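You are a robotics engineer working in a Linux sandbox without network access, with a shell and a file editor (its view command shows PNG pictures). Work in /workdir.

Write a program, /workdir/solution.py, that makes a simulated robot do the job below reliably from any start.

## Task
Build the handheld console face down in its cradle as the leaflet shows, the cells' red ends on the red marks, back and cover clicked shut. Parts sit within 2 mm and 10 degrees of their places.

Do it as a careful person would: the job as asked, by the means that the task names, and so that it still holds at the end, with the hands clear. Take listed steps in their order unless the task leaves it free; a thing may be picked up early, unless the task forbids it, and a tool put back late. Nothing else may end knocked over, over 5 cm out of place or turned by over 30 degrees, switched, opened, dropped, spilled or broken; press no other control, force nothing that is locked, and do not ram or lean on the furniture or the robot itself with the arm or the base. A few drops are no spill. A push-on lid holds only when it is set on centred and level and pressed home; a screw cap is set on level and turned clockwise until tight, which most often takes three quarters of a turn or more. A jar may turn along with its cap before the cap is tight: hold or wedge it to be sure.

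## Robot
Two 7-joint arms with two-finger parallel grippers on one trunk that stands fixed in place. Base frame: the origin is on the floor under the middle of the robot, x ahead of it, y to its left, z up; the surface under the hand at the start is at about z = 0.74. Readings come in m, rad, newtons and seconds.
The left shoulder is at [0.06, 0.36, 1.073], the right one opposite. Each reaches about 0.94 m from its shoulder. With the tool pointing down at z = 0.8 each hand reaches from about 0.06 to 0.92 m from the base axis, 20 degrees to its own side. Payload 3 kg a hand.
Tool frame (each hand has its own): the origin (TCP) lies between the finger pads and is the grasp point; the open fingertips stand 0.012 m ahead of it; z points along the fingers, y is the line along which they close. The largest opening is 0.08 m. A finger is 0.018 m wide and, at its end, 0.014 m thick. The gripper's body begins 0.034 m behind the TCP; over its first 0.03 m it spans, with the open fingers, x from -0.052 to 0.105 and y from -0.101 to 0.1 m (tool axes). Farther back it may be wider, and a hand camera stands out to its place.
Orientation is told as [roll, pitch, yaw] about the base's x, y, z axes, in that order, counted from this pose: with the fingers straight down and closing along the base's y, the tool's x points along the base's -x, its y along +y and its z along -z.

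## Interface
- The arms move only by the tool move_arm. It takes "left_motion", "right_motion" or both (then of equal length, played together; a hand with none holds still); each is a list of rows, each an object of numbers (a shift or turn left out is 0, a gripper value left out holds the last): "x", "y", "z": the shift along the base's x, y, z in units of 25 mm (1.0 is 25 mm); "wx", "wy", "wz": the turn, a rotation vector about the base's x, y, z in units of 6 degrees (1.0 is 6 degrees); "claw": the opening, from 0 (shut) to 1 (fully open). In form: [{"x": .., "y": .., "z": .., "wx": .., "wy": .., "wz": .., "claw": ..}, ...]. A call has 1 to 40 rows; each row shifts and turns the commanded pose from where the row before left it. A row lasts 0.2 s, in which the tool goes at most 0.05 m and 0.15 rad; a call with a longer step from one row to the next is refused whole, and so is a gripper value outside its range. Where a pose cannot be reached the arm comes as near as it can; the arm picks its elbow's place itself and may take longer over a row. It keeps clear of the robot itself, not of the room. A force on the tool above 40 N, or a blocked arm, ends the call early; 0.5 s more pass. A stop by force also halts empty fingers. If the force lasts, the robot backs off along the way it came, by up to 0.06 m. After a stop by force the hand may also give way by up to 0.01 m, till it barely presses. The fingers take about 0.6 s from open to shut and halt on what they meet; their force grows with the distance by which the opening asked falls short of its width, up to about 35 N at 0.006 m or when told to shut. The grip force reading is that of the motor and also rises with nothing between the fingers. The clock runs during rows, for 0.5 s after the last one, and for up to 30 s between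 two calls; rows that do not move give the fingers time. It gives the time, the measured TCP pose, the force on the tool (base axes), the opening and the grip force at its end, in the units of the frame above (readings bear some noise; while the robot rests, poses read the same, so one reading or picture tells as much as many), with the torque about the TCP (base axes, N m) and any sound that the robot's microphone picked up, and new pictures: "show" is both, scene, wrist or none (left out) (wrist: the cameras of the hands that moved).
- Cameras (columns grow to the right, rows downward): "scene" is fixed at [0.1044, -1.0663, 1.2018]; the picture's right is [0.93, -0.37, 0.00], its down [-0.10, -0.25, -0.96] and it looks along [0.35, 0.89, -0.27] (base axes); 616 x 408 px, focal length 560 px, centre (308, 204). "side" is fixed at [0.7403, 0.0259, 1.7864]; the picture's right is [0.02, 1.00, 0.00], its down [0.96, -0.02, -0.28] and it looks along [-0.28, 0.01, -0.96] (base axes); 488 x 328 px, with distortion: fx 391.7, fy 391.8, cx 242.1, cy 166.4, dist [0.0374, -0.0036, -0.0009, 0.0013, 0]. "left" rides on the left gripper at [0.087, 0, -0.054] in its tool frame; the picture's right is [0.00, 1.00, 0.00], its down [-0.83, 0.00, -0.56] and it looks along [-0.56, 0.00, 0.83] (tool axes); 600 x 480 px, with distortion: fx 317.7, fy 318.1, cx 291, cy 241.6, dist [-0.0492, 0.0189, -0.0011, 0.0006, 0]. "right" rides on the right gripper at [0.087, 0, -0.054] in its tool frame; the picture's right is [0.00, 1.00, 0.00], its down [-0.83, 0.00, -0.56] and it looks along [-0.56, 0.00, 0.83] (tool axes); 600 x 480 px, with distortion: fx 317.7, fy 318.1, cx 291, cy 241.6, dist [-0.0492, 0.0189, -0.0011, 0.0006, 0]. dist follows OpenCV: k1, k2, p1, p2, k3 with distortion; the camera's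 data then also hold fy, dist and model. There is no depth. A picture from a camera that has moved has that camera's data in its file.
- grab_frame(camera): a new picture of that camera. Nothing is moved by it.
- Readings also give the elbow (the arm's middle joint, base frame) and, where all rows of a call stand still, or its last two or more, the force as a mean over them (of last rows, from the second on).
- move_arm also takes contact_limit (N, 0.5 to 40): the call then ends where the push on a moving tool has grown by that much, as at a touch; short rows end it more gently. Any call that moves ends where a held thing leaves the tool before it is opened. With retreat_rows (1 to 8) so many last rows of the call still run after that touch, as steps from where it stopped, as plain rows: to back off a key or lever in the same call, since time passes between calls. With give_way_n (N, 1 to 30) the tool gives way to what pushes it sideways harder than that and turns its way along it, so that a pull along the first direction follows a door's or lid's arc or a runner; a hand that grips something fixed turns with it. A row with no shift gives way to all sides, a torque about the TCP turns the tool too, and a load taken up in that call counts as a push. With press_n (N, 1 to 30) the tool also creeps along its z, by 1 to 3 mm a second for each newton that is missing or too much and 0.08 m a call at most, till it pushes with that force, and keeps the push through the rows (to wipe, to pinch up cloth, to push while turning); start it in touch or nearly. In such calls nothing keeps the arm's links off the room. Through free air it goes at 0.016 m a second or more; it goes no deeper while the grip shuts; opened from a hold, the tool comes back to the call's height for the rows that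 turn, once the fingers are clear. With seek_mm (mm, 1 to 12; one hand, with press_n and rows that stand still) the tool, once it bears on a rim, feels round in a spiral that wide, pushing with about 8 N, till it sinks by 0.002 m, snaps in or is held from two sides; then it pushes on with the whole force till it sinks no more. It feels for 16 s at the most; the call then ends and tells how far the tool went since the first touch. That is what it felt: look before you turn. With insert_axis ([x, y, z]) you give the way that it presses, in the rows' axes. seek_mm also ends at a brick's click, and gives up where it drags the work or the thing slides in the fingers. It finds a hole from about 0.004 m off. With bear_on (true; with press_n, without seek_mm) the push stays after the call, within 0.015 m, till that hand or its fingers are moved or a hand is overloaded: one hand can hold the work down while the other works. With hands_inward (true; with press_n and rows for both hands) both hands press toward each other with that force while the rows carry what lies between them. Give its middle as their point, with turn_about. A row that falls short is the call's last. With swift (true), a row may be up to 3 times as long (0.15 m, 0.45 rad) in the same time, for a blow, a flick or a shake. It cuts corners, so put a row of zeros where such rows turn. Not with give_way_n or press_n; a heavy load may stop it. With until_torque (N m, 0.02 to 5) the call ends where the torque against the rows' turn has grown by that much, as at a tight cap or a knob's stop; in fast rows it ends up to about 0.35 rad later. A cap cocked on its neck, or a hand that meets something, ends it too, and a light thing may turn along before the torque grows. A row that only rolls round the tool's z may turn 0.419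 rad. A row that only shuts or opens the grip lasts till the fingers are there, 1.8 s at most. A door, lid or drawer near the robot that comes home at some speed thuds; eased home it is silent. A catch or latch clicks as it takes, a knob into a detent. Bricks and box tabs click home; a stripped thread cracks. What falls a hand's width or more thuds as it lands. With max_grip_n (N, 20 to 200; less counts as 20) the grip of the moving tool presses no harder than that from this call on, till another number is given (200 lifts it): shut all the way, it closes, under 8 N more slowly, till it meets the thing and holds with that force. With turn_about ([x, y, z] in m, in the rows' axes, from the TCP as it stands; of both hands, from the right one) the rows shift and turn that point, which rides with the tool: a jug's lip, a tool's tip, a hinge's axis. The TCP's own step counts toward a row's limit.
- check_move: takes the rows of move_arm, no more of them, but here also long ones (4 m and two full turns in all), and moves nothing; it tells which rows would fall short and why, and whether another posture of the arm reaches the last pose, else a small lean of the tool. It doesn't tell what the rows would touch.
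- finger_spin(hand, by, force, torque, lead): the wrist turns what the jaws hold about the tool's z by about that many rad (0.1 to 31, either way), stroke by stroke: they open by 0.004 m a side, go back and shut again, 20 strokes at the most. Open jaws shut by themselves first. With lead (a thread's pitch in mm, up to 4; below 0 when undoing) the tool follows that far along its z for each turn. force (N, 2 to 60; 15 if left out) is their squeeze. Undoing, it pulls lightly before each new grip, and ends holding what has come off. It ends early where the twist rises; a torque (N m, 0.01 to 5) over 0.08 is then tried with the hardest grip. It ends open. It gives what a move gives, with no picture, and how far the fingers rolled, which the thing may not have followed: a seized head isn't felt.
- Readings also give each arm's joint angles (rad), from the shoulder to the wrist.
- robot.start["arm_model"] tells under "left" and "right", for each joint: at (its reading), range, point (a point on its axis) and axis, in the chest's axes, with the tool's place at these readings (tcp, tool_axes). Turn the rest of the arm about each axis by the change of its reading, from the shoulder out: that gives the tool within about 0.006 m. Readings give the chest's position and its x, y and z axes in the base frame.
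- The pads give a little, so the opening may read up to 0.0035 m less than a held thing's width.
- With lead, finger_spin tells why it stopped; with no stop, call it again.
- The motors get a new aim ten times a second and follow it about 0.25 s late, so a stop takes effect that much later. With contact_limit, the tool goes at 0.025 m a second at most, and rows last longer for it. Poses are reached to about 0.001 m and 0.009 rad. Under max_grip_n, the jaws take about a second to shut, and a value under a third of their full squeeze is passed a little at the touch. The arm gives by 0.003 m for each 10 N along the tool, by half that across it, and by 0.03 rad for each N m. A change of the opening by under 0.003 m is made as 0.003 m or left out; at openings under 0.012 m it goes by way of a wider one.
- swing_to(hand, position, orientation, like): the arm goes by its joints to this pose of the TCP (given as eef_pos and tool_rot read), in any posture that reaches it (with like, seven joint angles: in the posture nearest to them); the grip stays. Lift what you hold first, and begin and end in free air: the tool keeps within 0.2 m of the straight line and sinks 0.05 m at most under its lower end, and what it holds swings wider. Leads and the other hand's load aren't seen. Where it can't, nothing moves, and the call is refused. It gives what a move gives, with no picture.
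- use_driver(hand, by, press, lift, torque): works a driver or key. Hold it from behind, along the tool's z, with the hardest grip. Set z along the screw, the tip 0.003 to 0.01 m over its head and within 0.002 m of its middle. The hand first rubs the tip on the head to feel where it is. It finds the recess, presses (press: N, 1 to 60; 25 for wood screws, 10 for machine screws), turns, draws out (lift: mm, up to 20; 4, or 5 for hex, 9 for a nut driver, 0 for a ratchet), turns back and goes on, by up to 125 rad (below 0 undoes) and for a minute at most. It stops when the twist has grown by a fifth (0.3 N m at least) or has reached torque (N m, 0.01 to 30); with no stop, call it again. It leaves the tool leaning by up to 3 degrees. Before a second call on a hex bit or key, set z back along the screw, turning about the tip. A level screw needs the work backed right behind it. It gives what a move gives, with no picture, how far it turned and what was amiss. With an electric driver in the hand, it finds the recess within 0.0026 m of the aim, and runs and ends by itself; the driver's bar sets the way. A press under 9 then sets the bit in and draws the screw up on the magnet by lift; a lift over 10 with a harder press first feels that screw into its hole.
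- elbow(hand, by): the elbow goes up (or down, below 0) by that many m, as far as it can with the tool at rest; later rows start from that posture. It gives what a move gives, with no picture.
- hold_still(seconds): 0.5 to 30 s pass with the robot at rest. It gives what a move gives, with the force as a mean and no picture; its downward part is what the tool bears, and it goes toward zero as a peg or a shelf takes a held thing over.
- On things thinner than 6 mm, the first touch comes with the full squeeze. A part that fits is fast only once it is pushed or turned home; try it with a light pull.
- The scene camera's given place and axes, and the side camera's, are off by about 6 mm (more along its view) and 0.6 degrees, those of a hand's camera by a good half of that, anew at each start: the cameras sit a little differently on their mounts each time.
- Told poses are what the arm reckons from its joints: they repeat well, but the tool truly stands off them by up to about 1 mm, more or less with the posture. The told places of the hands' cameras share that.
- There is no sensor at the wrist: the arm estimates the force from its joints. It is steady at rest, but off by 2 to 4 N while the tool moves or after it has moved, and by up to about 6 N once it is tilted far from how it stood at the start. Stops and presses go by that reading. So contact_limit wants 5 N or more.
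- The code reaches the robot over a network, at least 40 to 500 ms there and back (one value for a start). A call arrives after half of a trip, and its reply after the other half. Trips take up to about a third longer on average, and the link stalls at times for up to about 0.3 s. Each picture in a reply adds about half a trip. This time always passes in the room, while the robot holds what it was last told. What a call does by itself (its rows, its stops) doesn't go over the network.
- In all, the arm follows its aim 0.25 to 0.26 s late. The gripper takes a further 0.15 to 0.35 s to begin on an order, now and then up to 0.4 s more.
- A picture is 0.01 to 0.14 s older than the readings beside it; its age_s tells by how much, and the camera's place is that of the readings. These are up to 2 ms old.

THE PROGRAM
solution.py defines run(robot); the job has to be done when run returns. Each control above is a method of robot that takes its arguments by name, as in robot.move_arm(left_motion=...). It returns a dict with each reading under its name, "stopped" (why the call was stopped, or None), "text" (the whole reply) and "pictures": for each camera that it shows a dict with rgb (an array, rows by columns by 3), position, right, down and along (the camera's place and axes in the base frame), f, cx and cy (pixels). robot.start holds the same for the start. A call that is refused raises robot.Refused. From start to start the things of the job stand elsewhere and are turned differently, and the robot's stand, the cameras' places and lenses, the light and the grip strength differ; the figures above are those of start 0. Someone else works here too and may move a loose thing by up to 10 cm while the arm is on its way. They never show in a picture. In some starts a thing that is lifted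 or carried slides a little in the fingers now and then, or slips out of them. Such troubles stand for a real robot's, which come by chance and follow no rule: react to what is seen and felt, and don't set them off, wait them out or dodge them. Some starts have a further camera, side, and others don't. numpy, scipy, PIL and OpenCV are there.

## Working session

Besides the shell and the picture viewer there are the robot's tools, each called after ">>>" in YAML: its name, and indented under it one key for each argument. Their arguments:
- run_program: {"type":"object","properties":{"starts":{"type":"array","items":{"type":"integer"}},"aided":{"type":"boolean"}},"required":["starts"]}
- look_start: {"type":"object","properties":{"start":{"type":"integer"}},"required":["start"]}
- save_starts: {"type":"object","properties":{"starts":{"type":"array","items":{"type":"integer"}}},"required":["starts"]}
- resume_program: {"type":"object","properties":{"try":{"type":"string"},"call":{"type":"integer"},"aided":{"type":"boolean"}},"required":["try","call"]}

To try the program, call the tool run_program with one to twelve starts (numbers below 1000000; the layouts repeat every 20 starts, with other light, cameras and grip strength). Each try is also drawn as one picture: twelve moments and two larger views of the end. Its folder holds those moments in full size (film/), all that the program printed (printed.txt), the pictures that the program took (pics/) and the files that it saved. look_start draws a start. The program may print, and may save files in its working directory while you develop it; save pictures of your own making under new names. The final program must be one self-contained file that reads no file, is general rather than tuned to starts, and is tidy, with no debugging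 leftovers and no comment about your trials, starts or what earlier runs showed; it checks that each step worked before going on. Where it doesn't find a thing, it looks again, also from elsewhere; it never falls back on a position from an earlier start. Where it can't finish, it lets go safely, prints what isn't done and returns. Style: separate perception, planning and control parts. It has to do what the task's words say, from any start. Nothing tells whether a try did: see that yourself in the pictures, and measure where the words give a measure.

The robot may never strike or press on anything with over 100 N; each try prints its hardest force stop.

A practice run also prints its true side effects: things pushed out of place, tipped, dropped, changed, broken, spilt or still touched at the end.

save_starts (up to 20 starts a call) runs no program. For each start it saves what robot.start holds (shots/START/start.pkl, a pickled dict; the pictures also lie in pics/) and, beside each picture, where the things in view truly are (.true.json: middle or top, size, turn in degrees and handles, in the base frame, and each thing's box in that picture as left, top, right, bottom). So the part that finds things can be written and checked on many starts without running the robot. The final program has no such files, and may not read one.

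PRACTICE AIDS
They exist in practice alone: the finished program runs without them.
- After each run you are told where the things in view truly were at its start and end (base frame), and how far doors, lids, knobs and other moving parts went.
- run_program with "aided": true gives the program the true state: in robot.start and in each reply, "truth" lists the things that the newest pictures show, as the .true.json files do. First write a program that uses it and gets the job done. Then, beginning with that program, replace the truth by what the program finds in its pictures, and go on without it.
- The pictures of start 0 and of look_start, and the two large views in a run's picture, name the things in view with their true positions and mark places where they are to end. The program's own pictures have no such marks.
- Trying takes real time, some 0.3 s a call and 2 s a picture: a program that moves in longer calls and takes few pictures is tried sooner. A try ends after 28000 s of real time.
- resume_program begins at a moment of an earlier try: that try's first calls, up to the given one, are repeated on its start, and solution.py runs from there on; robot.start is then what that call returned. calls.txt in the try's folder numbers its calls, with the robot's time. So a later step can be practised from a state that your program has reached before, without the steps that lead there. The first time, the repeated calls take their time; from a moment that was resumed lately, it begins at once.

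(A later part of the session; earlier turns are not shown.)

```bash
cd /workdir; cat src/b_models.py src/c_hand.py; cat src/a_geom.py
```

```text
from a_geom import *

# ======================================================================
# The kit and its bench. Each part is drawn as it lies in the finished console,
# with its origin in the middle of its underside; x points to the shoulder keys.
# Seats and fixtures are told from the middle of the front shell's underside.
# ======================================================================

SIDES = (-1, 1)
TABLE, BOARD = -20.0, -6.0
PROJECT_BOARD = box((-185, 125), 360, (TABLE, BOARD))
LEAFLET = box((0, 200), 210, (0, 330)).moved(frame((124, 0, TABLE)) @ turn(EY, 30.3))
BEYOND_TABLE = box((-3000, -248), 3000, (TABLE, TABLE + 1))
CRADLE = ([box((40.5 * s, 51.3 * s), 14, (BOARD, 8.6)) for s in SIDES]
          + [box(14, (80.8 * s, 91.3 * s), (BOARD, 8.6)) for s in SIDES])
FIXTURES = [box(1500, 1500, (TABLE - 20, TABLE)), PROJECT_BOARD, LEAFLET] + CRADLE


def front_shell_solids():
    solids = [box(40, 80, (0, 2.5)), box((-12, 28), 29, (0, 2.5), 'print'),
              box((-40, -37.5), 80, (0, 13.5)), box((37.5, 40), 40.5, (0, 13.5)),
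              box((-12, 20), (-70, -38), (0, 6)), box((-10.5, 19.5), (38, 70), (0, 6)), box((-33, -21), 17, (0, 6)),
              box((-7.9, 15.9), (-58.4, -49.6), (-1, 6), 'hole'), box((-0.4, 8.4), (-65.9, -42.1), (-1, 6), 'hole'),
              disc(-2, 46, 5.3, (-1, 6), 'hole'), disc(11, 62, 5.3, (-1, 6), 'hole'),
              disc(-24.5, 55, 11.5, (0, 6)), disc(-24.5, 55, 9.4, (2.5, 6), 'hole')]
    for s in SIDES:
        solids += [box(40, (77.5 * s, 80 * s), (0, 13.5)), box((37.5, 40), (67.5 * s, 80 * s), (0, 13.5)),
                   box((-29.9, -24.1), (3.1 * s, 12.9 * s), (-1, 6), 'hole'), disc(25.6, 70 * s, 2.55, (0, 13.5)),
                   box((-12, 28), (31.4 * s, 33.3 * s), (0, 6)), box((-16.4, -14.4), (20 * s, 30 * s), (0, 6)),
                   box((30.4, 32.5), (20 * s, 30 * s), (0, 6)), box((31.3, 33.5), (44 * s, 64 * s), (0, 8)),
                   box((34.3, 36.9), (20 * s, 34 * s), (0, 16.8)), box((-36.9, -34.3), (20 * s, 34 * s), (0, 16.8)),
                   box(8, (74.3 * s, 76.9 * s), (0, 16.8))]
    for y in (30, -60):
        solids += [disc(-25, y, 4, (0, 13.5)), disc(-25, y, 2, (0, 20))]
    for x, y in ((-6.5, 64), (15.5, 44), (-8.5, -41.5), (16.5, -66.5)):
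        solids += [disc(x, y, 2.7, (0, 8.2)), disc(x, y, 1.5, (0, 12.6))]
    return solids


FRONT_SHELL = Shape(front_shell_solids(), 1.5)
SHELL_OUTLINE = Shape(FRONT_SHELL.solids[:3] + [box(40, (77.5 * s, 80 * s), (0, 13.5)) for s in SIDES], 2)


def back_shell_solids():
    solids = rounded_block(40, 80, 12, 3.2) + [box((25.2, 34.8), 29.8, (0, 12), 'print'), box(1, 22, (0, 18.5))]
    for s in SIDES:
        solids += [box(18.8, (27.2 * s, 29 * s), (0, 22)), box((-4 * s, -14 * s), (12 * s, 24 * s), (0, 12), 'print')]
        solids += [box((17 * t, 18.8 * t), (10 * s, 29 * s), (0, 22)) for t in SIDES]
    return solids


LETTERING = box((-20, -4), (-70, -42), (26, 26.3))


def pad_solids(holes, domes):
    return ([box(16.5, 17, (0, 2))] + [disc(x, y, 1.9, (-1, 2), 'hole') for x, y in holes]
            + [disc(x, y, 3.3, (0, 4)) for x, y in domes] + [disc(x, y, 1.9, (0, 4), 'print') for x, y in domes])


class Hold:
    """Two opposite faces of a part that the fingers can pinch.

    The faces lie `width` apart round `middle`; `half` is their half length and half height. The angles are those of
    the closing line from the part's y; without any, it runs along the part's z. The fingertips overlap the faces by
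    `bites` (least, most); a thin flange that is bitten deeply catches in the pads' grooves. A soft sheet is only
    squeezed a little, and the fingertips may graze what it lies on.
    """

    def __init__(self, width, middle, half, angles, bites, slides=(0,), soft=False):
        self.width, self.half, self.slides = width, np.array(half), slides
        self.soft = soft
        self.closing, self.graze = (width - 2.5, 1.6) if soft else (0.0, 0.0)
        self.from_above = angles is not None
        self.angles = [angle + flip for angle in (angles if self.from_above else [0]) for flip in (0, 180)]
        self.base = frame(middle) @ turn(EX, 0 if self.from_above else 90)
        self.bite, self.extra = bites[0], bites[1] - bites[0]
        self.spots = [k * self.half * (self.half == max(half)) for k in (0, -0.55, 0.55, -1, 1)[:5 if max(half) > 8 else 1]]


class Part:
    """A part of the kit. `ways` are its turns that look and fit alike; `colours` tells the least share of each.

    One that clicks `lodges` so high over its seat till it is pushed. At its middle, where that is done, it is `crown` high.
    """

    def __init__(self, name, colours, solids, seat, ways, holds, marks=(), lodges=0.0, crown=None):
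        self.name, self.colours, self.seat, self.ways, self.holds, self.marks = name, colours, seat, ways, holds, marks
        self.lodges, self.soft = lodges, holds[0].soft
        self.shape = Shape(solids, 0.8 if max(s.half.max() for s in solids) < 20 else 1.5)
        low, high = self.shape.hull.min(0), self.shape.hull.max(0)
        self.size = np.r_[high[:2] - low[:2], high[2]]
        self.middle, self.crown = self.size[2] / 2 * EZ, crown or self.size[2]
        self.skin = np.r_[self.shape.skin, self.shape.hull[self.shape.hull[:, 2] < low[2] + 0.01] * (1, 1, 0)]
        self.steadiness = 1.0 if self.size[:2].min() > 3 * self.size[2] else 0.1

    @cached_property
    def nips(self):
        """Shallow holds on each solid of the part, for where the fingers cannot get at its proper ones."""
        nips = []
        for solid in self.shape.bodies:
            x, y, z = solid.half
            across = [(2 * x, (1, z), range(0, 180, 15))] if solid.is_round else [(2 * y, (x, z), [0]), (2 * x, (y, z), [90])]
            for width, half, angles in across + [(2 * z, np.array([x, y]) * (0.7 if solid.is_round else 1), None)]:
                if width < 72:
                    nips.append(Hold(width, (0, 0, 0), half, angles, (1.4, 4), soft=self.soft and width > 10))
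                    nips[-1].base = solid.pose @ nips[-1].base
        return nips

    def angle_between(self, a, b):
        """The least turn from one lie of the part to another."""
        likeness = np.einsum('ij,wij->w', a[:3, :3], b[:3, :3] @ self.ways[:, :3, :3]).max()
        return np.degrees(np.arccos(np.clip((likeness - 1) / 2, -1, 1)))

    def upright(self, pose):
        """The same lie of the part, told in the way that leans least."""
        return max((pose @ way for way in self.ways), key=lambda p: round(p[2, 2], 6))


def turns(count, axis=EZ, height=0.0):
    return np.array([frame(height * EZ) @ turn(axis, 360 * k / count) @ frame(-height * EZ) for k in range(count)])


ROUND = turns(24)
ALL_ANGLES = np.arange(0, 180, 7.5)


def kit():
    """The parts in the leaflet's order. The small ones are drawn without the chamfer at their foot."""
    key = [disc(0, 0, 6.55, (8.2, 10)), disc(0, 0, 4.4, (0.5, 8.2))]
    cross = [disc(0, 0, 14, (8, 10)), box(11.3, 3.85, (1.2, 8)), box(3.85, 11.3, (1.2, 8))]
    shoulder = [box((-4.5, -1.7), 15.35, (1, 10)), box((-1.7, 4.5), 13, (1, 10)),
                box((-2.2, -1.2), 13, (-5, -1), 'print').moved(turn(EX, 180))]
    strip = [box(4.55, 16.05, (8.7, 10)), box(2.5, (3.45, 12.5), (1, 8.7)), box(2.5, (-12.5, -3.45), (1, 8.7))]
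    speaker = [disc(0, 0, 9, (0.5, 3)), disc(0, 0, 6.9, (3, 8))]
    screen = [box(22.1, 31.1, (0.4, 5.5)), box((5.1, 22.1), 11, (0, 5.5), 'print')]
    teal = pad_solids([(-11, 10), (11, -10)], [(6.5, 8), (-6.5, -8)])
    purple = pad_solids([(-12.5, 12.5), (12.5, -12.5)], [(8, 0), (-8, 0), (0, 8), (0, -8)])
    circuit = [box(31, 72, (0, 1.6)), box((5.4, 18.9), 27.8, (0, 8.6)),
               disc(-25, 30, 2.4, (-1, 1.6), 'hole'), disc(-25, -60, 2.4, (-1, 1.6), 'hole')]
    cover = rounded_block(22, 32, 18, 2.5) + [box(19.5, 29.5, (-5, 0), 'print').moved(turn(EX, 180))]
    cell = [s.moved(frame((0, 0, 7)) @ turn(EX, -90))
            for s in (disc(0, 0, 6.8, (-25, 23.8)), disc(0, 0, 2.5, (23.8, 25)), disc(0, 0, 6.8, (-25, 11), 'print'))]

    dark, yellow, banded = dict(black=0.3, grey=0), dict(yellow=0.3, orange=0), dict(black=0.3, red=0.06, grey=0)
    red_end = [('red', (0, 17, 7))]
    by_flange = [Hold(13, (0, 0, 9), (1, 1), ALL_ANGLES, (2.4, 3.4)), Hold(10, (0, 0, 5), (3.5, 3.5), None, (3, 6)),
                 Hold(8.8, (0, 0, 4.35), (1, 3.85), ALL_ANGLES, (2.6, 5))]
    by_sides = [Hold(9, (0, 0, 5), (13, 5), [90], (3, 6)), Hold(31, (-3, 0, 5), (1.5, 5), [0], (4, 8)),
                Hold(26, (1.4, 0, 5), (3.1, 5), [0], (3, 5)), Hold(10, (0, 0, 5), (4.5, 13), None, (3.5, 7))]
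    by_edges = [Hold(33, (0, 0, 1), (17, 1), [90], (2.4, 3.2), (0, -4, 4, -8, 8), soft=True),
                Hold(34, (0, 0, 1), (16.5, 1), [0], (2.4, 3.2), (0, -4, 4, -8, 8), soft=True)]
    by_ends = [Hold(50, (0, 0, 7), (2.5, 2.5), [0], (4, 5.5))]
    return [
        Part('blue key', dict(blue=0.3), key, level(-2, 46, -2), ROUND, by_flange),
        Part('red key', dict(red=0.3), key, level(11, 62, -2), ROUND, by_flange),
        Part('cross key', dark, cross, level(4, -54, -2), turns(4),
             [Hold(28, (0, 0, 9), (1, 1), ALL_ANGLES, (2.4, 3.4)), Hold(10, (0, 0, 5), (7, 7), None, (6, 10)),
              Hold(22.6, (0, 0, 4.6), (3.85, 3.4), [0, 90], (3, 6))]),
        Part('left shoulder key', dark, shoulder, level(38.5, 54, 2.7), turns(1), by_sides),
        Part('right shoulder key', dark, shoulder, level(38.5, -54, 2.7), turns(1), by_sides),
        Part('start key strip', dict(white=0.3, grey=0), strip, level(-27, 0, -2.5), turns(2),
             [Hold(9, (0, 0, 9.25), (16, 0.75), [90], (2.4, 3.4)),
              Hold(32, (0, 0, 9.25), (4.5, 0.75), [0], (2.4, 3.4), (0, -5, 5)),
              Hold(10, (0, 0, 5), (2.5, 12.5), None, (3, 5)), Hold(25, (0, 0, 4.85), (2.5, 3.85), [0], (3, 6))]),
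        Part('loudspeaker', dict(black=0.1, grey=0, white=0), speaker, level(-24.5, 55, 3.3), ROUND,
             [Hold(13.8, (0, 0, 5.5), (1, 2.5), ALL_ANGLES, (2.4, 4.2)),
              Hold(18, (0, 0, 1.5), (1, 1.5), ALL_ANGLES, (2.2, 4)), Hold(8, (0, 0, 4), (5.5, 5.5), None, (4, 8))]),
        Part('screen', dict(orange=0.04, tan=0, grey=0, white=0), screen, level(8, 0, 3.3), turns(1),
             [Hold(62, (0, 0, 2.75), (22, 2.75), [0], (2.6, 4.5), (0, -4.5, 4.5)),
              Hold(44, (0, 0, 2.75), (31, 2.75), [90], (2.6, 4.5))]),
        Part('teal pad', dict(teal=0.3), teal, level(4.5, 54, 8.2), turns(2), by_edges),
        Part('purple pad', dict(purple=0.3), purple, level(4, -54, 8.2), turns(2), by_edges),
        Part('circuit board', dict(green=0.3), circuit, level(0, 0, 13.5), turns(1),
             [Hold(13.5, (12.15, 0, 5.1), (27.8, 3.5), [90], (4, 6)),
              Hold(55.6, (12.15, 0, 5.1), (6.75, 3.5), [0], (4, 6))]),
        Part('back shell', yellow, back_shell_solids(), level(0, 0, 14.3), turns(1),
             [Hold(58, (0, 0, 17), (18, 5), [0], (6.5, 8.5))], lodges=1.2, crown=18.7),
        Part('near cell', banded, cell, level(-9, 0, 26.3), turns(72, EY, 7), by_ends, red_end, lodges=5.6),
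        Part('far cell', banded, cell, level(9, 0, 26.3, 180), turns(72, EY, 7), by_ends, red_end, lodges=5.6),
        Part('cover', yellow, cover, level(0, 0, 26.1), turns(2),
             [Hold(44, (0, 0, 9), (32, 9), [90], (10, 13)), Hold(64, (0, 0, 9), (22, 9), [0], (10, 13))],
             lodges=1.2)]
from b_models import *

# ======================================================================
# The hand, in the tool's axes.
# ======================================================================

DOWN = np.diag([-1.0, 1.0, -1.0, 1.0])
TIP = 12.2
FINGER_HALF, FINGER_THICK, FULL_OPENING = 8.75, 14.5, 80.0
LENS = frame((87, 0, -54)) @ turn(EY, -34.2) @ turn(EZ, 90)
PALM = [box(32, 101, (-100, -34)), box((-52, -32), 13, (-80, -40)), box((32, 99), 25, (-85, -47)),
        box((32, 108), 25, (-85, -62)), disc(0, 0, 65, (-160, -100)), disc(0, 0, 110, (-260, -175))]


def hand_pose(position, yaw=0.0, pitch=0.0):
    """Fingers down; at no yaw the camera is on the robot's side, and pitch raises it."""
    return frame(position) @ turn(EZ, yaw) @ turn(EY, pitch) @ DOWN


def fingertips(inner, outer=None):
    """The room that the fingertips take while they go from one opening to another."""
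    outer = inner if outer is None else outer
    return [box(FINGER_HALF, (s * inner / 2, s * (outer / 2 + FINGER_THICK)), (-5.6, TIP)) for s in SIDES]


def shanks(opening):
    return [box(10.5, (s * (opening / 2 + 8), s * (opening / 2 + 27)), (-34, -5.6)) for s in SIDES]
from collections import namedtuple
from copy import copy
from functools import cached_property, lru_cache
from itertools import islice, product

import cv2
import numpy as np
from scipy.spatial import ConvexHull
from scipy.spatial.transform import Rotation

# ======================================================================
# Geometry. Lengths are in mm, angles in degrees, poses are 4 x 4 matrices.
# ======================================================================

EX, EY, EZ = np.eye(3)


def unit(v):
    return v / np.linalg.norm(v, axis=-1, keepdims=True)


def frame(position=(0, 0, 0), axes=np.eye(3)):
    pose = np.eye(4)
    pose[:3, :3], pose[:3, 3] = axes, position
    return pose


def turn(axis, degrees):
    return frame(axes=Rotation.from_rotvec(np.radians(degrees) * np.asarray(axis, float)).as_matrix())


def level(x, y, z, yaw=0.0):
    return frame((x, y, z)) @ turn(EZ, yaw)


def inverse(pose):
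    return frame(-pose[:3, :3].T @ pose[:3, 3], pose[:3, :3].T)


def carry(pose, points):
    return np.asarray(points, float) @ pose[:3, :3].T + pose[:3, 3]


def shifted(pose, by):
    return frame(pose[:3, 3] + by, pose[:3, :3])


def nudged(pose, twist):
    """The pose shifted by twist[:3] and turned about its own origin by twist[3:] (rad)."""
    return frame(pose[:3, 3] + twist[:3], Rotation.from_rotvec(twist[3:]).as_matrix() @ pose[:3, :3])


def twist_between(a, b):
    return np.r_[b[:3, 3] - a[:3, 3], Rotation.from_matrix(b[:3, :3] @ a[:3, :3].T).as_rotvec()]


def gap_between(a, b):
    """Distance and angle from one pose to another."""
    twist = twist_between(a, b)
    return np.linalg.norm(twist[:3]), np.degrees(np.linalg.norm(twist[3:]))


def yaw_of(pose):
    return np.degrees(np.arctan2(pose[1, 0] - pose[0, 1], pose[0, 0] + pose[1, 1]))


def tilt_of(pose):
    return np.degrees(np.arccos(np.clip(pose[2, 2], -1, 1)))


def wrap(degrees):
    return (degrees + 180) % 360 - 180


class Solid:
    """A box, or a cylinder round its z. Its role is 'body', 'hole' or 'print'."""

    def __init__(self, pose, half, is_round=False, role='body'):
        self.pose, self.half, self.is_round, self.role = pose, np.array(half, float), is_round, role

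    def moved(self, pose):
        return Solid(pose @ self.pose, self.half, self.is_round, self.role)

    def distance(self, points):
        """Signed distance of points from the surface, below zero inside."""
        p = (points - self.pose[:3, 3]) @ self.pose[:3, :3]
        if self.is_round:
            q = np.stack([np.hypot(p[..., 0], p[..., 1]) - self.half[0], abs(p[..., 2]) - self.half[2]], -1)
        else:
            q = abs(p) - self.half
        return np.linalg.norm(np.maximum(q, 0), axis=-1) + np.minimum(q.max(-1), 0)

    def pierce(self, starts, rays, margin):
        """How far along each ray it enters and leaves the solid, grown by the margin."""
        starts = (starts - self.pose[:3, 3]) @ self.pose[:3, :3]
        rays = rays @ self.pose[:3, :3] + 1e-7
        half = self.half + margin
        a, b = (-half - starts) / rays, (half - starts) / rays
        enter, leave = np.minimum(a, b).max(-1), np.maximum(a, b).min(-1)
        if self.is_round:
            starts, rays = starts[..., :2], rays[..., :2]
            square = (rays ** 2).sum(-1)
            middle = -(rays * starts).sum(-1) / square
            root = np.sqrt(np.maximum(middle ** 2 - ((starts ** 2).sum(-1) - half[0] ** 2) / square, 0))
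            enter, leave = np.maximum(enter, middle - root), np.minimum(leave, middle + root)
        return enter, leave

    def hides(self, points, eye, margin=-0.08):
        """Which of the points have this solid between themselves and the eye."""
        enter, leave = self.pierce(eye, points - eye, margin)
        return (enter < leave) & (enter < 1) & (leave > 0)

    def edges(self, step):
        """Points along the edges, each with the normals of the two faces that meet there."""
        rows = []
        ends = (-1, 1) if self.role == 'body' else (1,)
        if self.is_round:
            count = max(12, int(2 * np.pi * self.half[0] / step))
            angle = np.arange(count) * 2 * np.pi / count
            out = np.c_[np.cos(angle), np.sin(angle), 0 * angle]
            for s in ends:
                rows.append(np.stack([out * self.half[0] + s * self.half[2] * EZ, out, 0 * out + s * EZ], 1))
        else:
            axes = np.eye(3)
            for i, j, k in ((0, 1, 2), (1, 0, 2), (2, 0, 1))[:3 if self.role == 'body' else 2]:
                count = max(1, int(round(2 * self.half[i] / step)))
                line = ((np.arange(count) + 0.5) * 2 / count - 1)[:, None] * self.half[i] * axes[i]
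                for sj in (-1, 1):
                    for sk in ends if k == 2 else (-1, 1):
                        a, b = sj * axes[j], sk * axes[k]
                        rows.append(np.stack([line + (a + b) * self.half, 0 * line + a, 0 * line + b], 1))
        rows = np.concatenate(rows) @ self.pose[:3, :3].T
        return rows[:, 0] + self.pose[:3, 3], rows[:, 1], rows[:, 2]

    def limbs(self, eye, step):
        """The two outline lines of a cylinder's side, as points and tangents."""
        e = (eye - self.pose[:3, 3]) @ self.pose[:3, :3]
        spread = np.arccos(min(1.0, self.half[0] / max(np.hypot(e[0], e[1]), 1e-6)))
        count = max(1, int(round(2 * self.half[2] / step)))
        line = ((np.arange(count) + 0.5) * 2 / count - 1)[:, None] * self.half[2] * EZ
        angles = np.arctan2(e[1], e[0]) + np.array([-spread, spread])
        points = np.concatenate([line + self.half[0] * np.array([np.cos(a), np.sin(a), 0]) for a in angles])
        return carry(self.pose, points), np.tile(self.pose[:3, 2], (len(points), 1))

    def skin(self, step):
        """Points spread over the surface."""
        grid = np.stack(np.meshgrid(*[np.linspace(-h, h, int(2 * h / step) + 2) for h in self.half]), -1)
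        points = grid.reshape(-1, 3)
        points = points[(abs(points) > self.half - 1e-6).any(1)]
        if self.is_round:
            points[:, :2] *= (abs(points[:, :2]).max(1) / (np.hypot(*points[:, :2].T) + 1e-9))[:, None]
        return carry(self.pose, points)


def box(x, y, z, role='body'):
    """A box from its ranges; a single number r stands for (-r, r)."""
    low, high = np.array([sorted(r) if np.ndim(r) else (-r, r) for r in (x, y, z)], float).T
    return Solid(frame((low + high) / 2), (high - low) / 2, role=role)


def disc(x, y, radius, z, role='body'):
    return Solid(frame((x, y, (z[0] + z[1]) / 2)), (radius, radius, abs(z[1] - z[0]) / 2), True, role)


def rounded_block(x, y, height, radius):
    """The solids of a block whose upper and upright edges are rounded."""
    x, y, z = x - radius, y - radius, height - radius
    solids = [box(x + radius, y, (0, z)), box(x, y + radius, (0, z)), box(x, y, (0, height))]
    for s in (-1, 1):
        solids += [disc(s * x, -z, radius, (-y, y)).moved(turn(EX, -90)), disc(-z, s * y, radius, (-x, x)).moved(turn(EY, 90)),
                   disc(s * x, y, radius, (0, z)), disc(s * x, -y, radius, (0, z))]
    return solids


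class Shape:
    """A rigid thing made of solids, with the points on its edges that a camera can follow."""

    def __init__(self, solids, step=1.0):
        self.solids, self.step = solids, step
        self.bodies = [s for s in solids if s.role == 'body']
        points, tangents = [], []
        for solid in solids:
            p, a, b = solid.edges(step)
            filled = sum(self.contains(p + 0.1 * (i * a + j * b)).astype(int) for i in (-1, 1) for j in (-1, 1))
            real = filled == 2 if solid.role == 'print' else filled % 2 == 1
            points.append(p[real])
            tangents.append(np.cross(a, b)[real])
        self.points, self.tangents = np.concatenate(points), np.concatenate(tangents)
        self.skin = np.concatenate([s.skin(2 * step) for s in self.bodies])
        self.hull = self.skin[ConvexHull(self.skin).vertices]
        self.radius = np.linalg.norm(self.hull - (self.hull.min(0) + self.hull.max(0)) / 2, axis=1).max()

    def contains(self, points):
        inside = np.any([s.distance(points) < 0 for s in self.bodies], 0)
        for solid in self.solids:
            if solid.role == 'hole':
                inside &= solid.distance(points) > 0
        return inside

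    def placed(self, pose):
        return [s.moved(pose) for s in self.bodies]

    def squeezed(self, direction, share):
        """The shape with a share of its size along one of its axes."""
        scale = 1 - (1 - share) * np.round(direction) ** 2
        return Shape([Solid(frame(s.pose[:3, 3] * scale), s.half * (1 if s.is_round else scale), s.is_round, s.role)
                      for s in self.solids], self.step)

    def seen_edges(self, eye):
        """The edge points and tangents that an eye (in the shape's axes) sees."""
        limbs = [s.limbs(eye, self.step) for s in self.bodies if s.is_round]
        points = np.concatenate([self.points] + [p for p, _ in limbs])
        tangents = np.concatenate([self.tangents] + [t for _, t in limbs])
        seen = ~np.any([s.hides(points, eye) for s in self.bodies], 0)
        return points[seen], tangents[seen]
```

```bash
cd /workdir; cat src/g_control.py src/h_scout.py
```

```text
from f_plan import *

# ======================================================================
# Control: the arms.
# ======================================================================


class Setback(Exception):
    """A step did not go as planned; it may be tried again."""


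class DeadEnd(Exception):
    """The job cannot go on."""


def rows_through(start, poses):
    twists = (twist_between(a, b) for a, b in zip([start] + poses, poses))
    return [dict(zip(('x', 'y', 'z', 'wx', 'wy', 'wz'), np.r_[t[:3] / 25, np.degrees(t[3:]) / 6].tolist())) for t in twists]


class Arm:
    """One arm with its gripper and camera. `aim` is where its last order should bring the hand."""

    def __init__(self, robot, side):
        self.robot, self.side = robot, side
        self.offset, self.mount, self.mat_colour, self.clicks = np.zeros(3), LENS, None, 0
        self.read(robot.start)
        self.aim, self.easy_posture = self.pose, self.joints
        self.random = np.random.default_rng(0)

    def order(self, control, **arguments):
        try:
            self.read(control(**arguments))
        except self.robot.Refused as refusal:
            self.aim = self.pose
            raise Setback(str(refusal)) from refusal

    def read(self, reply):
        self.reply = reply
        axes = Rotation.from_euler('xyz', reply[self.side + '_tool_rot']).as_matrix()
        self.pose = frame(1000 * np.array(reply[self.side + '_eef_pos']) + self.offset, axes) @ DOWN
        self.opening = 1000 * reply[self.side + '_gripper_width']
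        self.force, self.joints = np.array(reply[self.side + '_force']), list(reply[self.side + '_joint angles'])
        self.clicks += any(word in str(reply.get('heard')) for word in ('snap', 'click'))
        heard(self, reply)  #dev

    def correct(self, by):
        """Adds a shift to all readings of the hand's place."""
        self.offset, self.pose, self.aim = self.offset + by, shifted(self.pose, by), shifted(self.aim, by)

    def view(self):
        """A picture from where the hand stands."""
        if self.side not in self.reply['pictures']:
            self.play([{}], look=True)
        picture = self.reply['pictures'][self.side]
        axes = Rotation.from_matrix(np.array([picture['right'], picture['down'], picture['along']]).T).as_matrix()
        return View(picture, frame(self.pose[:3, 3], axes @ LENS[:3, :3].T), self.opening, self.mount, self.mat_colour)

    def play(self, rows, look=False, **options):
        """Runs the rows, and tells whether they ran to their end."""
        for first in range(0, len(rows), 40):
            show = 'wrist' if look and first + 40 >= len(rows) else 'none'
            self.order(self.robot.move_arm, **{self.side + '_motion': rows[first:first + 40]}, show=show, **options)
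            if self.reply['stopped']:
                self.aim = self.pose
                return False
        return True

    def path(self, targets, step):
        poses = [self.aim]
        for target in targets:
            if max(gap_between(poses[-1], target)) > 0.01:
                poses += poses_between(self.side, poses[-1], target, step)
        return poses[1:]

    def can_follow(self, targets):
        """Whether the arm could go through the targets without falling short."""
        step = 60
        while len(self.path(targets, step)) > 40:
            step *= 1.3
        rows = rows_through(self.aim, self.path(targets, step))
        return 'fall short' not in self.robot.check_move(**{self.side + '_motion': rows})['text']

    def move(self, *targets, step=40.0, opening=None, rest=1, look=False, gain=0.5, **options):
        """Goes through the targets in straight lines, at step mm a row; tells whether it arrived."""
        rows = rows_through(self.aim, self.path(targets, step)) + [{} for _ in range(rest)] or [{}]
        if opening is not None:
            rows[0]['claw'] = min(1.0, opening / FULL_OPENING)
        self.aim = targets[-1]
        if not self.play(rows, look, **options):
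            return False
        distance, angle = gap_between(self.aim, self.pose)
        arrived = distance < 4 and angle < 2
        self.aim = nudged(self.aim, (gain if arrived else 1.0) * twist_between(self.aim, self.pose))
        if not arrived: log('   SHORT', self.side, self.pose[:3, 3], tw(targets[-1], self.pose), round(swing(self.side, targets[-1])), self.reply[self.side + '_joint angles'])  #dev
        return arrived

    def has_lost(self, width):
        """Whether a thing of this width is gone from between the fingers."""
        return 'left the tool' in (self.reply['stopped'] or '') or self.opening < width - 4.5

    def is_wound_up(self):
        """Whether the upper arm has rolled so far that it nears its stop."""
        return abs(self.joints[2]) > 1.6

    def unwind(self, pose):
        """Swings to a pose in free air, in the posture that the arm began in."""
        log('   UNWIND', self.joints)  #dev
        self.order(self.robot.swing_to, hand=self.side, position=((pose[:3, 3] - self.offset) / 1000).tolist(),
                   orientation=Rotation.from_matrix((pose @ DOWN)[:3, :3]).as_euler('xyz').tolist(), like=self.easy_posture)
        self.aim = self.pose
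        log('   to', self.joints, tw(pose, self.pose))  #dev

    def rise(self, by, step=8.0, **options):
        return self.move(shifted(self.aim, by * EZ), step=step, **options)

    def bear_down(self, by):
        """Orders the hand deeper into what it rests on, which the arm's give turns into a push; gives that push."""
        self.aim = shifted(self.aim, -by * EZ)
        self.play([{'z': -by / 3 / 25}] * 3 + [{}] * 2)
        return self.force[2]

    def settle(self, target, point, slop):
        """Lands on the target again and again, till a point of the hand is within the slop (across, up) of its place."""
        for count in range(14):
            miss = carry(self.pose, point) - carry(target, point)
            if max(np.hypot(*miss[:2]) / slop[0], abs(miss[2]) / slop[1]) < 1 + max(0, count - 6) / 8:
                break
            dither = np.r_[0, 0, 0, np.radians(self.random.uniform(-0.25, 0.25, 2)), 0]
            if not self.move(shifted(target, 2 * EZ), nudged(target, dither), gain=max(0.3, 1 / (count + 2))):
                raise Setback('the hand was stopped')
        log('   settle', count, miss, tw(target, self.pose)[3:])  #dev

    def grip(self, opening, look=False, **options):
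        return self.play([{'claw': min(1.0, opening / FULL_OPENING)}, {}, {}], look, **options)

    def let_go(self, opening):
        """Opens the fingers and rises; fingers that have come to rest round something else are freed of that first."""
        self.grip(opening)
        if self.opening > opening + 1.5:
            self.grip(self.opening + 5)
        self.rise(20)


class Crew:
    """Both arms at the bench. One works while the other is parked."""

    def __init__(self, robot, table_height):
        self.arms = {side: Arm(robot, side) for side in SHOULDER}
        self.arm = self.arms['left']
        self.bench = Bench(level(640, 0, table_height - TABLE))

    def use(self, side):
        if side != self.arm.side:
            self.park()
            self.arm = self.arms[side]
        return self.arm

    def sides(self):
        """The working arm's side, then the other's."""
        return sorted(self.arms, key=lambda side: side != self.arm.side)

    def persist(self, step, tries, goal):
        """Repeats a step till it tells that it is done. After a setback the hand rises clear."""
        reason = 'it did not come right'
        for _ in range(tries):
            try:
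                if step():
                    return
            except Setback as setback:
                log('  SETBACK', setback)  #dev
                reason = setback
                self.arm.rise(20)
        raise DeadEnd(f'could not {goal}: {reason}')

    def park(self):
        pose = hand_pose((400, 1.4 * SHOULDER[self.arm.side][1], self.bench.cradle[2, 3] + 240))
        self.travel(pose)
        if self.arm.is_wound_up():
            self.arm.unwind(pose)

    def stand_clear(self):
        try:
            self.park()
        except Setback as setback:
            print(f'The {self.arm.side} hand is not parked: {setback}.')

    def site(self, solids=()):
        return Site(self.bench.fixed() + self.bench.boxes + list(solids))

    def route(self, start, end, opening=FULL_OPENING, load=NO_LOAD, solids=()):
        """The way between two poses; a long one stays above anything that may have been put on the board."""
        far = np.linalg.norm((start - end)[:2, 3]) > 80 or gap_between(start, end)[1] > 15
        site = self.site(list(solids) + self.bench.placed([box(1500, 1500, (TABLE, 16))]) * bool(far))
        return site.route(self.arm.side, start, end, opening, load)

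    def travel(self, pose, solids=(), look=False):
        self.arm.move(*self.route(self.arm.aim, pose, solids=solids), opening=FULL_OPENING, look=look)
        if self.arm.reply['stopped']:
            raise Setback('the hand met something on its way')

    def go(self, pose, solids=(), look=False):
        """Takes the empty hand to a pose, or as near as it comes; the solids are further things in its way."""
        if self.arm.is_wound_up():
            self.park()
        self.travel(pose, solids, look)

    def view_from(self, pose, solids=()):
        self.go(pose, solids, look=True)
        return self.arm.view()

    def viewpoints(self, target, distance, count, spread=0.0):
        """Poses that show the target, for the working arm if it has good ones, or else for the other."""
        site = self.site()
        options = {side: viewpoints(side, site, arm.aim, target, distance, count, spread) for side, arm in self.arms.items()}

        def worth(side):
            poses = options[side]
            return len(poses) and len(poses) - 3 * (poses[0] @ LENS)[2, 2] + 0.3 * (side == self.arm.side)

        return options[self.use(max(options, key=worth)).side]
from g_control import *

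# ======================================================================
# Control: looking round the bench.
# ======================================================================


def apart(a, b):
    return np.linalg.norm((a - b)[:2])


class Scout:
    """Takes the cameras where they are needed, and keeps the bench's picture up to date."""

    def __init__(self, crew):
        self.crew, self.bench = crew, crew.bench
        self.overview, self.emptied = [], []

    def get_bearings(self):
        """Finds the front shell in its cradle, gauges both cameras on it, and looks over the bench."""
        height = self.bench.cradle[2, 3]
        for side, x, y in (('right', 620, 0), ('left', 620, 120), ('right', 620, -160), ('left', 520, 0)):
            self.crew.use(side)
            likeness, shell = spot_shell(self.crew.view_from(looking(np.array([x, y, height]), 400, 0, 12)), height)
            if likeness > 0.5:
                self.bench.cradle = self.bench.shell = shell
                self.bench.cradle = self.bench.shell = self.gauge('right')
                error = (self.gauge('left') - self.bench.cradle)[:3, 3]
                log('left off by', error)  #dev
                self.crew.arm.correct(-error)
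                self.survey()
                return True
        raise Setback('the front shell was not found')

    def gauge(self, side):
        """Measures how an arm's camera is mounted, and gives the shell's pose as that arm reckons it."""
        arm = self.crew.use(side)
        for distance in (175, 195, 160):
            poses = viewpoints(side, self.crew.site(), arm.aim, carry(self.bench.cradle, 5 * EZ), distance, 6, 0.4)
            views = [self.crew.view_from(pose) for pose in poses]
            shell, arm.mount, support = shell_and_mount(views, self.bench.cradle, LENS)
            if support > 0.3:
                arm.mat_colour = mat_colour(views[0], shell)
                error = self.feel_board(self.clear_place([side])) - BOARD - shell[2, 3]
                log(side, 'shell', shell[:3, 3], round(yaw_of(shell), 2), 'support %.2f' % support, 'touch-vision %.2f' % error, tw(LENS, arm.mount))  #dev
                shell, arm.mount = calibrate(views, FRONT_SHELL, shifted(shell, error * EZ), shifted(arm.mount, -error * EZ),
                                             (3, 3, 2, 2), 0.01)
                log('   then', shell[:3, 3], tw(LENS, arm.mount))  #dev
                return shell
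        raise Setback('the front shell could not be measured')

    def feel_board(self, place):
        """The height of the board at a place, felt with shut fingertips."""
        arm = self.crew.arm
        hand = hand_pose(place + TIP * EZ)
        hand = hand @ turn(EZ, swing(arm.side, hand) / 2)
        self.crew.go(shifted(hand, 55 * EZ))
        arm.grip(0)
        arm.move(shifted(hand, 4 * EZ), step=8, rest=3)
        free = arm.force[2]
        arm.move(shifted(hand, -1 * EZ), step=0.7, gain=0)
        pressed = any(arm.bear_down(2) > free + 4 for _ in range(3))
        height = arm.pose[2, 3] - TIP
        log('   touch', round(height, 2), round(free, 1), arm.force)  #dev
        arm.move(shifted(hand, 55 * EZ), step=15)
        if not pressed:
            raise Setback('the board was not felt')
        return height

    def look_down(self, place, distance, screens=()):
        """A picture of a place from above, or None if no arm can take one."""
        for pose in self.crew.viewpoints(place, distance, 1):
            view = self.crew.view_from(pose)
            self.bench.note(view, screens)
            return view
        return None

    def clear_place(self, sides):
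        """A place on the board with nothing round it."""
        side = self.crew.arm.side
        for room in (40, 40, 35, 30, 25, 25):
            place = free_places(self.bench, sides, self.bench.cradle[:3, 3])[0]
            if self.look_down(place, 190) and all(solid.distance(place + 3 * EZ) > room for solid in self.bench.boxes):
                self.crew.use(side)
                return place
        raise Setback('the board has no free place')

    def survey(self):
        """Looks over the whole bench from above."""
        self.overview, self.emptied = [], []
        for side in self.crew.sides():
            arm = self.crew.use(side)
            for x, y in ((-130, 100), (60, 100), (60, 300), (-130, 300)):
                target = carry(self.bench.cradle, (x, y * np.sign(SHOULDER[side][1]), BOARD))
                for pose in viewpoints(side, self.crew.site(), arm.aim, target, 290, 1):
                    self.overview.append(self.crew.view_from(pose))
                    self.bench.note(self.overview[-1])
        keep('survey', views=self.overview)  #dev

    def leads(self, part):
        """The places where the last survey showed something like the part, the likeliest first."""
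        places = []
        for spot in sorted(sum((self.bench.spots(view, part) for view in self.overview), []), key=lambda s: s.doubt):
            if spot.doubt < 1.5 and all(apart(spot.middle, place) > 20 for place in places + self.emptied):
                places.append(spot.middle)
        return places[:4]

    def find(self, part, place, expected, strayed, wary):
        """The part's pose. It is sought at its likely place first, then ever more closely all over the bench.

        A part that may have strayed is sought in the console too. A wary search takes more pictures.
        """
        for count, least in ((3 + 2 * wary, 0.45), (5, 0.4), (6, 0.28)):
            mistaken = []
            places = [place] * (place is not None) + [carry(self.bench.shell, 12 * EZ)] * strayed + self.leads(part)
            for number, there in enumerate(places):
                sighting = self.examine(part, there, None if number else expected, count, mistaken, strayed)
                if sighting and sighting.support + 0.1 * sighting.worth > least:
                    return self.bench.rested(part, sighting.pose)
            self.survey()
            strayed = True
        raise DeadEnd(f'the {part.name} was not found')

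    def home_in(self, part, place, near_console, mistaken):
        """A picture from over what looks most like the part near a place, and its spot in it; or None."""
        for _ in range(3):
            top = self.look_down(place, 160 + part.shape.radius)
            spots = [spot for spot in (self.bench.spots(top, part, near_console) if top else [])
                     if spot.doubt < 1.3 + 0.5 * near_console and all(apart(spot.middle, other) > 12 for other in mistaken)]
            spots = [spot for spot in spots if apart(spot.middle, place) < 140]
            if not spots:
                log('  nothing at', place - self.bench.cradle[:3, 3]); keep('nothing', part=part.name, near=near_console, place=place, views=[top] if top else [])  #dev
                return None
            spot = min(spots, key=lambda s: s.doubt + apart(s.middle, place) / 200)
            step, place = apart(spot.middle, place), spot.middle
            if step < 25:
                break
        return top, spot

    def examine(self, part, place, expected, count, mistaken, strayed):
        """The best sighting, from so many sides, of what looks most like the part near a place; or None."""
        radius = part.shape.radius
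        near_console = strayed and self.bench.off_console(place) < radius + 15
        found = self.home_in(part, place, near_console, mistaken)
        if not found:
            return None
        top, spot = found
        place, arm = spot.middle, self.crew.arm
        mistaken.append(place)
        poses = self.crew.viewpoints(place, 110 + radius, count + near_console)
        views, spots = ([top], [spot]) if self.crew.arm is arm else ([], [])
        for pose in poses[len(views):]:
            views.append(self.crew.view_from(pose))
            spots.append(self.bench.spot_at(views[-1], part, place, near_console))
        if sum(map(bool, spots)) < 2 - near_console:
            log('  lost from sight at', place - self.bench.cradle[:3, 3]); keep('lost', part=part.name, views=views, place=place, near=near_console)  #dev
            return None
        sighting = locate(views, spots, part, place, self.bench.blockers(place, radius), expected)[0]
        self.bench.note(top, part.shape.placed(sighting.pose))
        log('  seen', self.crew.arm.side, carry(inverse(self.bench.shell), sighting.pose[:3, 3]).round(1), 'tilt %.0f doubt %.2f sup %.2f worth %.2f n%d' % (tilt_of(sighting.pose), spot.doubt, sighting.support, sighting.worth, len(views)), off_truth(part, sighting.pose)); keep('seen', part=part.name, views=views, pose=sighting.pose, near=near_console, place=place, expected=expected)  #dev
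        return sighting

    def close_pair(self, hand, solids=()):
        """Two pictures taken with the hand turned as at this pose, the second from just over it."""
        site, side = self.crew.site(solids), self.crew.arm.side

        def lifted(pose):
            return shifted(pose, max(0, 4 - site.headroom(pose)) * EZ)

        near = lifted(hand)
        options = [lifted(near @ frame(step)) for step in ((-55, 0, -15), (-30, 0, -40), (0, 0, -60), (20, 0, -30))]
        far = next((pose for pose in options if in_reach(side, pose) and gap_between(pose, near)[0] < 90), near)
        return [self.crew.view_from(far, solids), self.crew.view_from(near, solids)]

    def look_at_seat(self, part, least):
        """The pose of the part if it shows in or just over its seat with at least so much support, or else None."""
        seat = self.bench.shell @ part.seat
        poses = self.crew.viewpoints(carry(seat, part.size[2] * EZ), 115 + part.shape.radius, 3)
        views = [self.crew.view_from(pose, part.shape.placed(shifted(seat, 15 * EZ))) for pose in poses]
        self.bench.follow_shell(views, part.shape.placed(seat))
        seat = self.bench.shell @ part.seat
        pose, support = pose_near(views, part, seat, self.bench.blockers(seat[:3, 3], part.shape.radius))
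        keep('check', part=part.name, views=views, pose=pose, shell=self.bench.shell); error = inverse(seat) @ pose  #dev
        log('  CHECK', (carry(error, part.middle) - part.middle).round(2), tw(np.eye(4), error)[3:].round(1), '%.2f' % support, 'col %.2f' % colours_shown(views[0], part, pose), off_truth(part, seat))  #dev
        return pose if support > least and colours_shown(views[0], part, pose) > 0.55 else None
```

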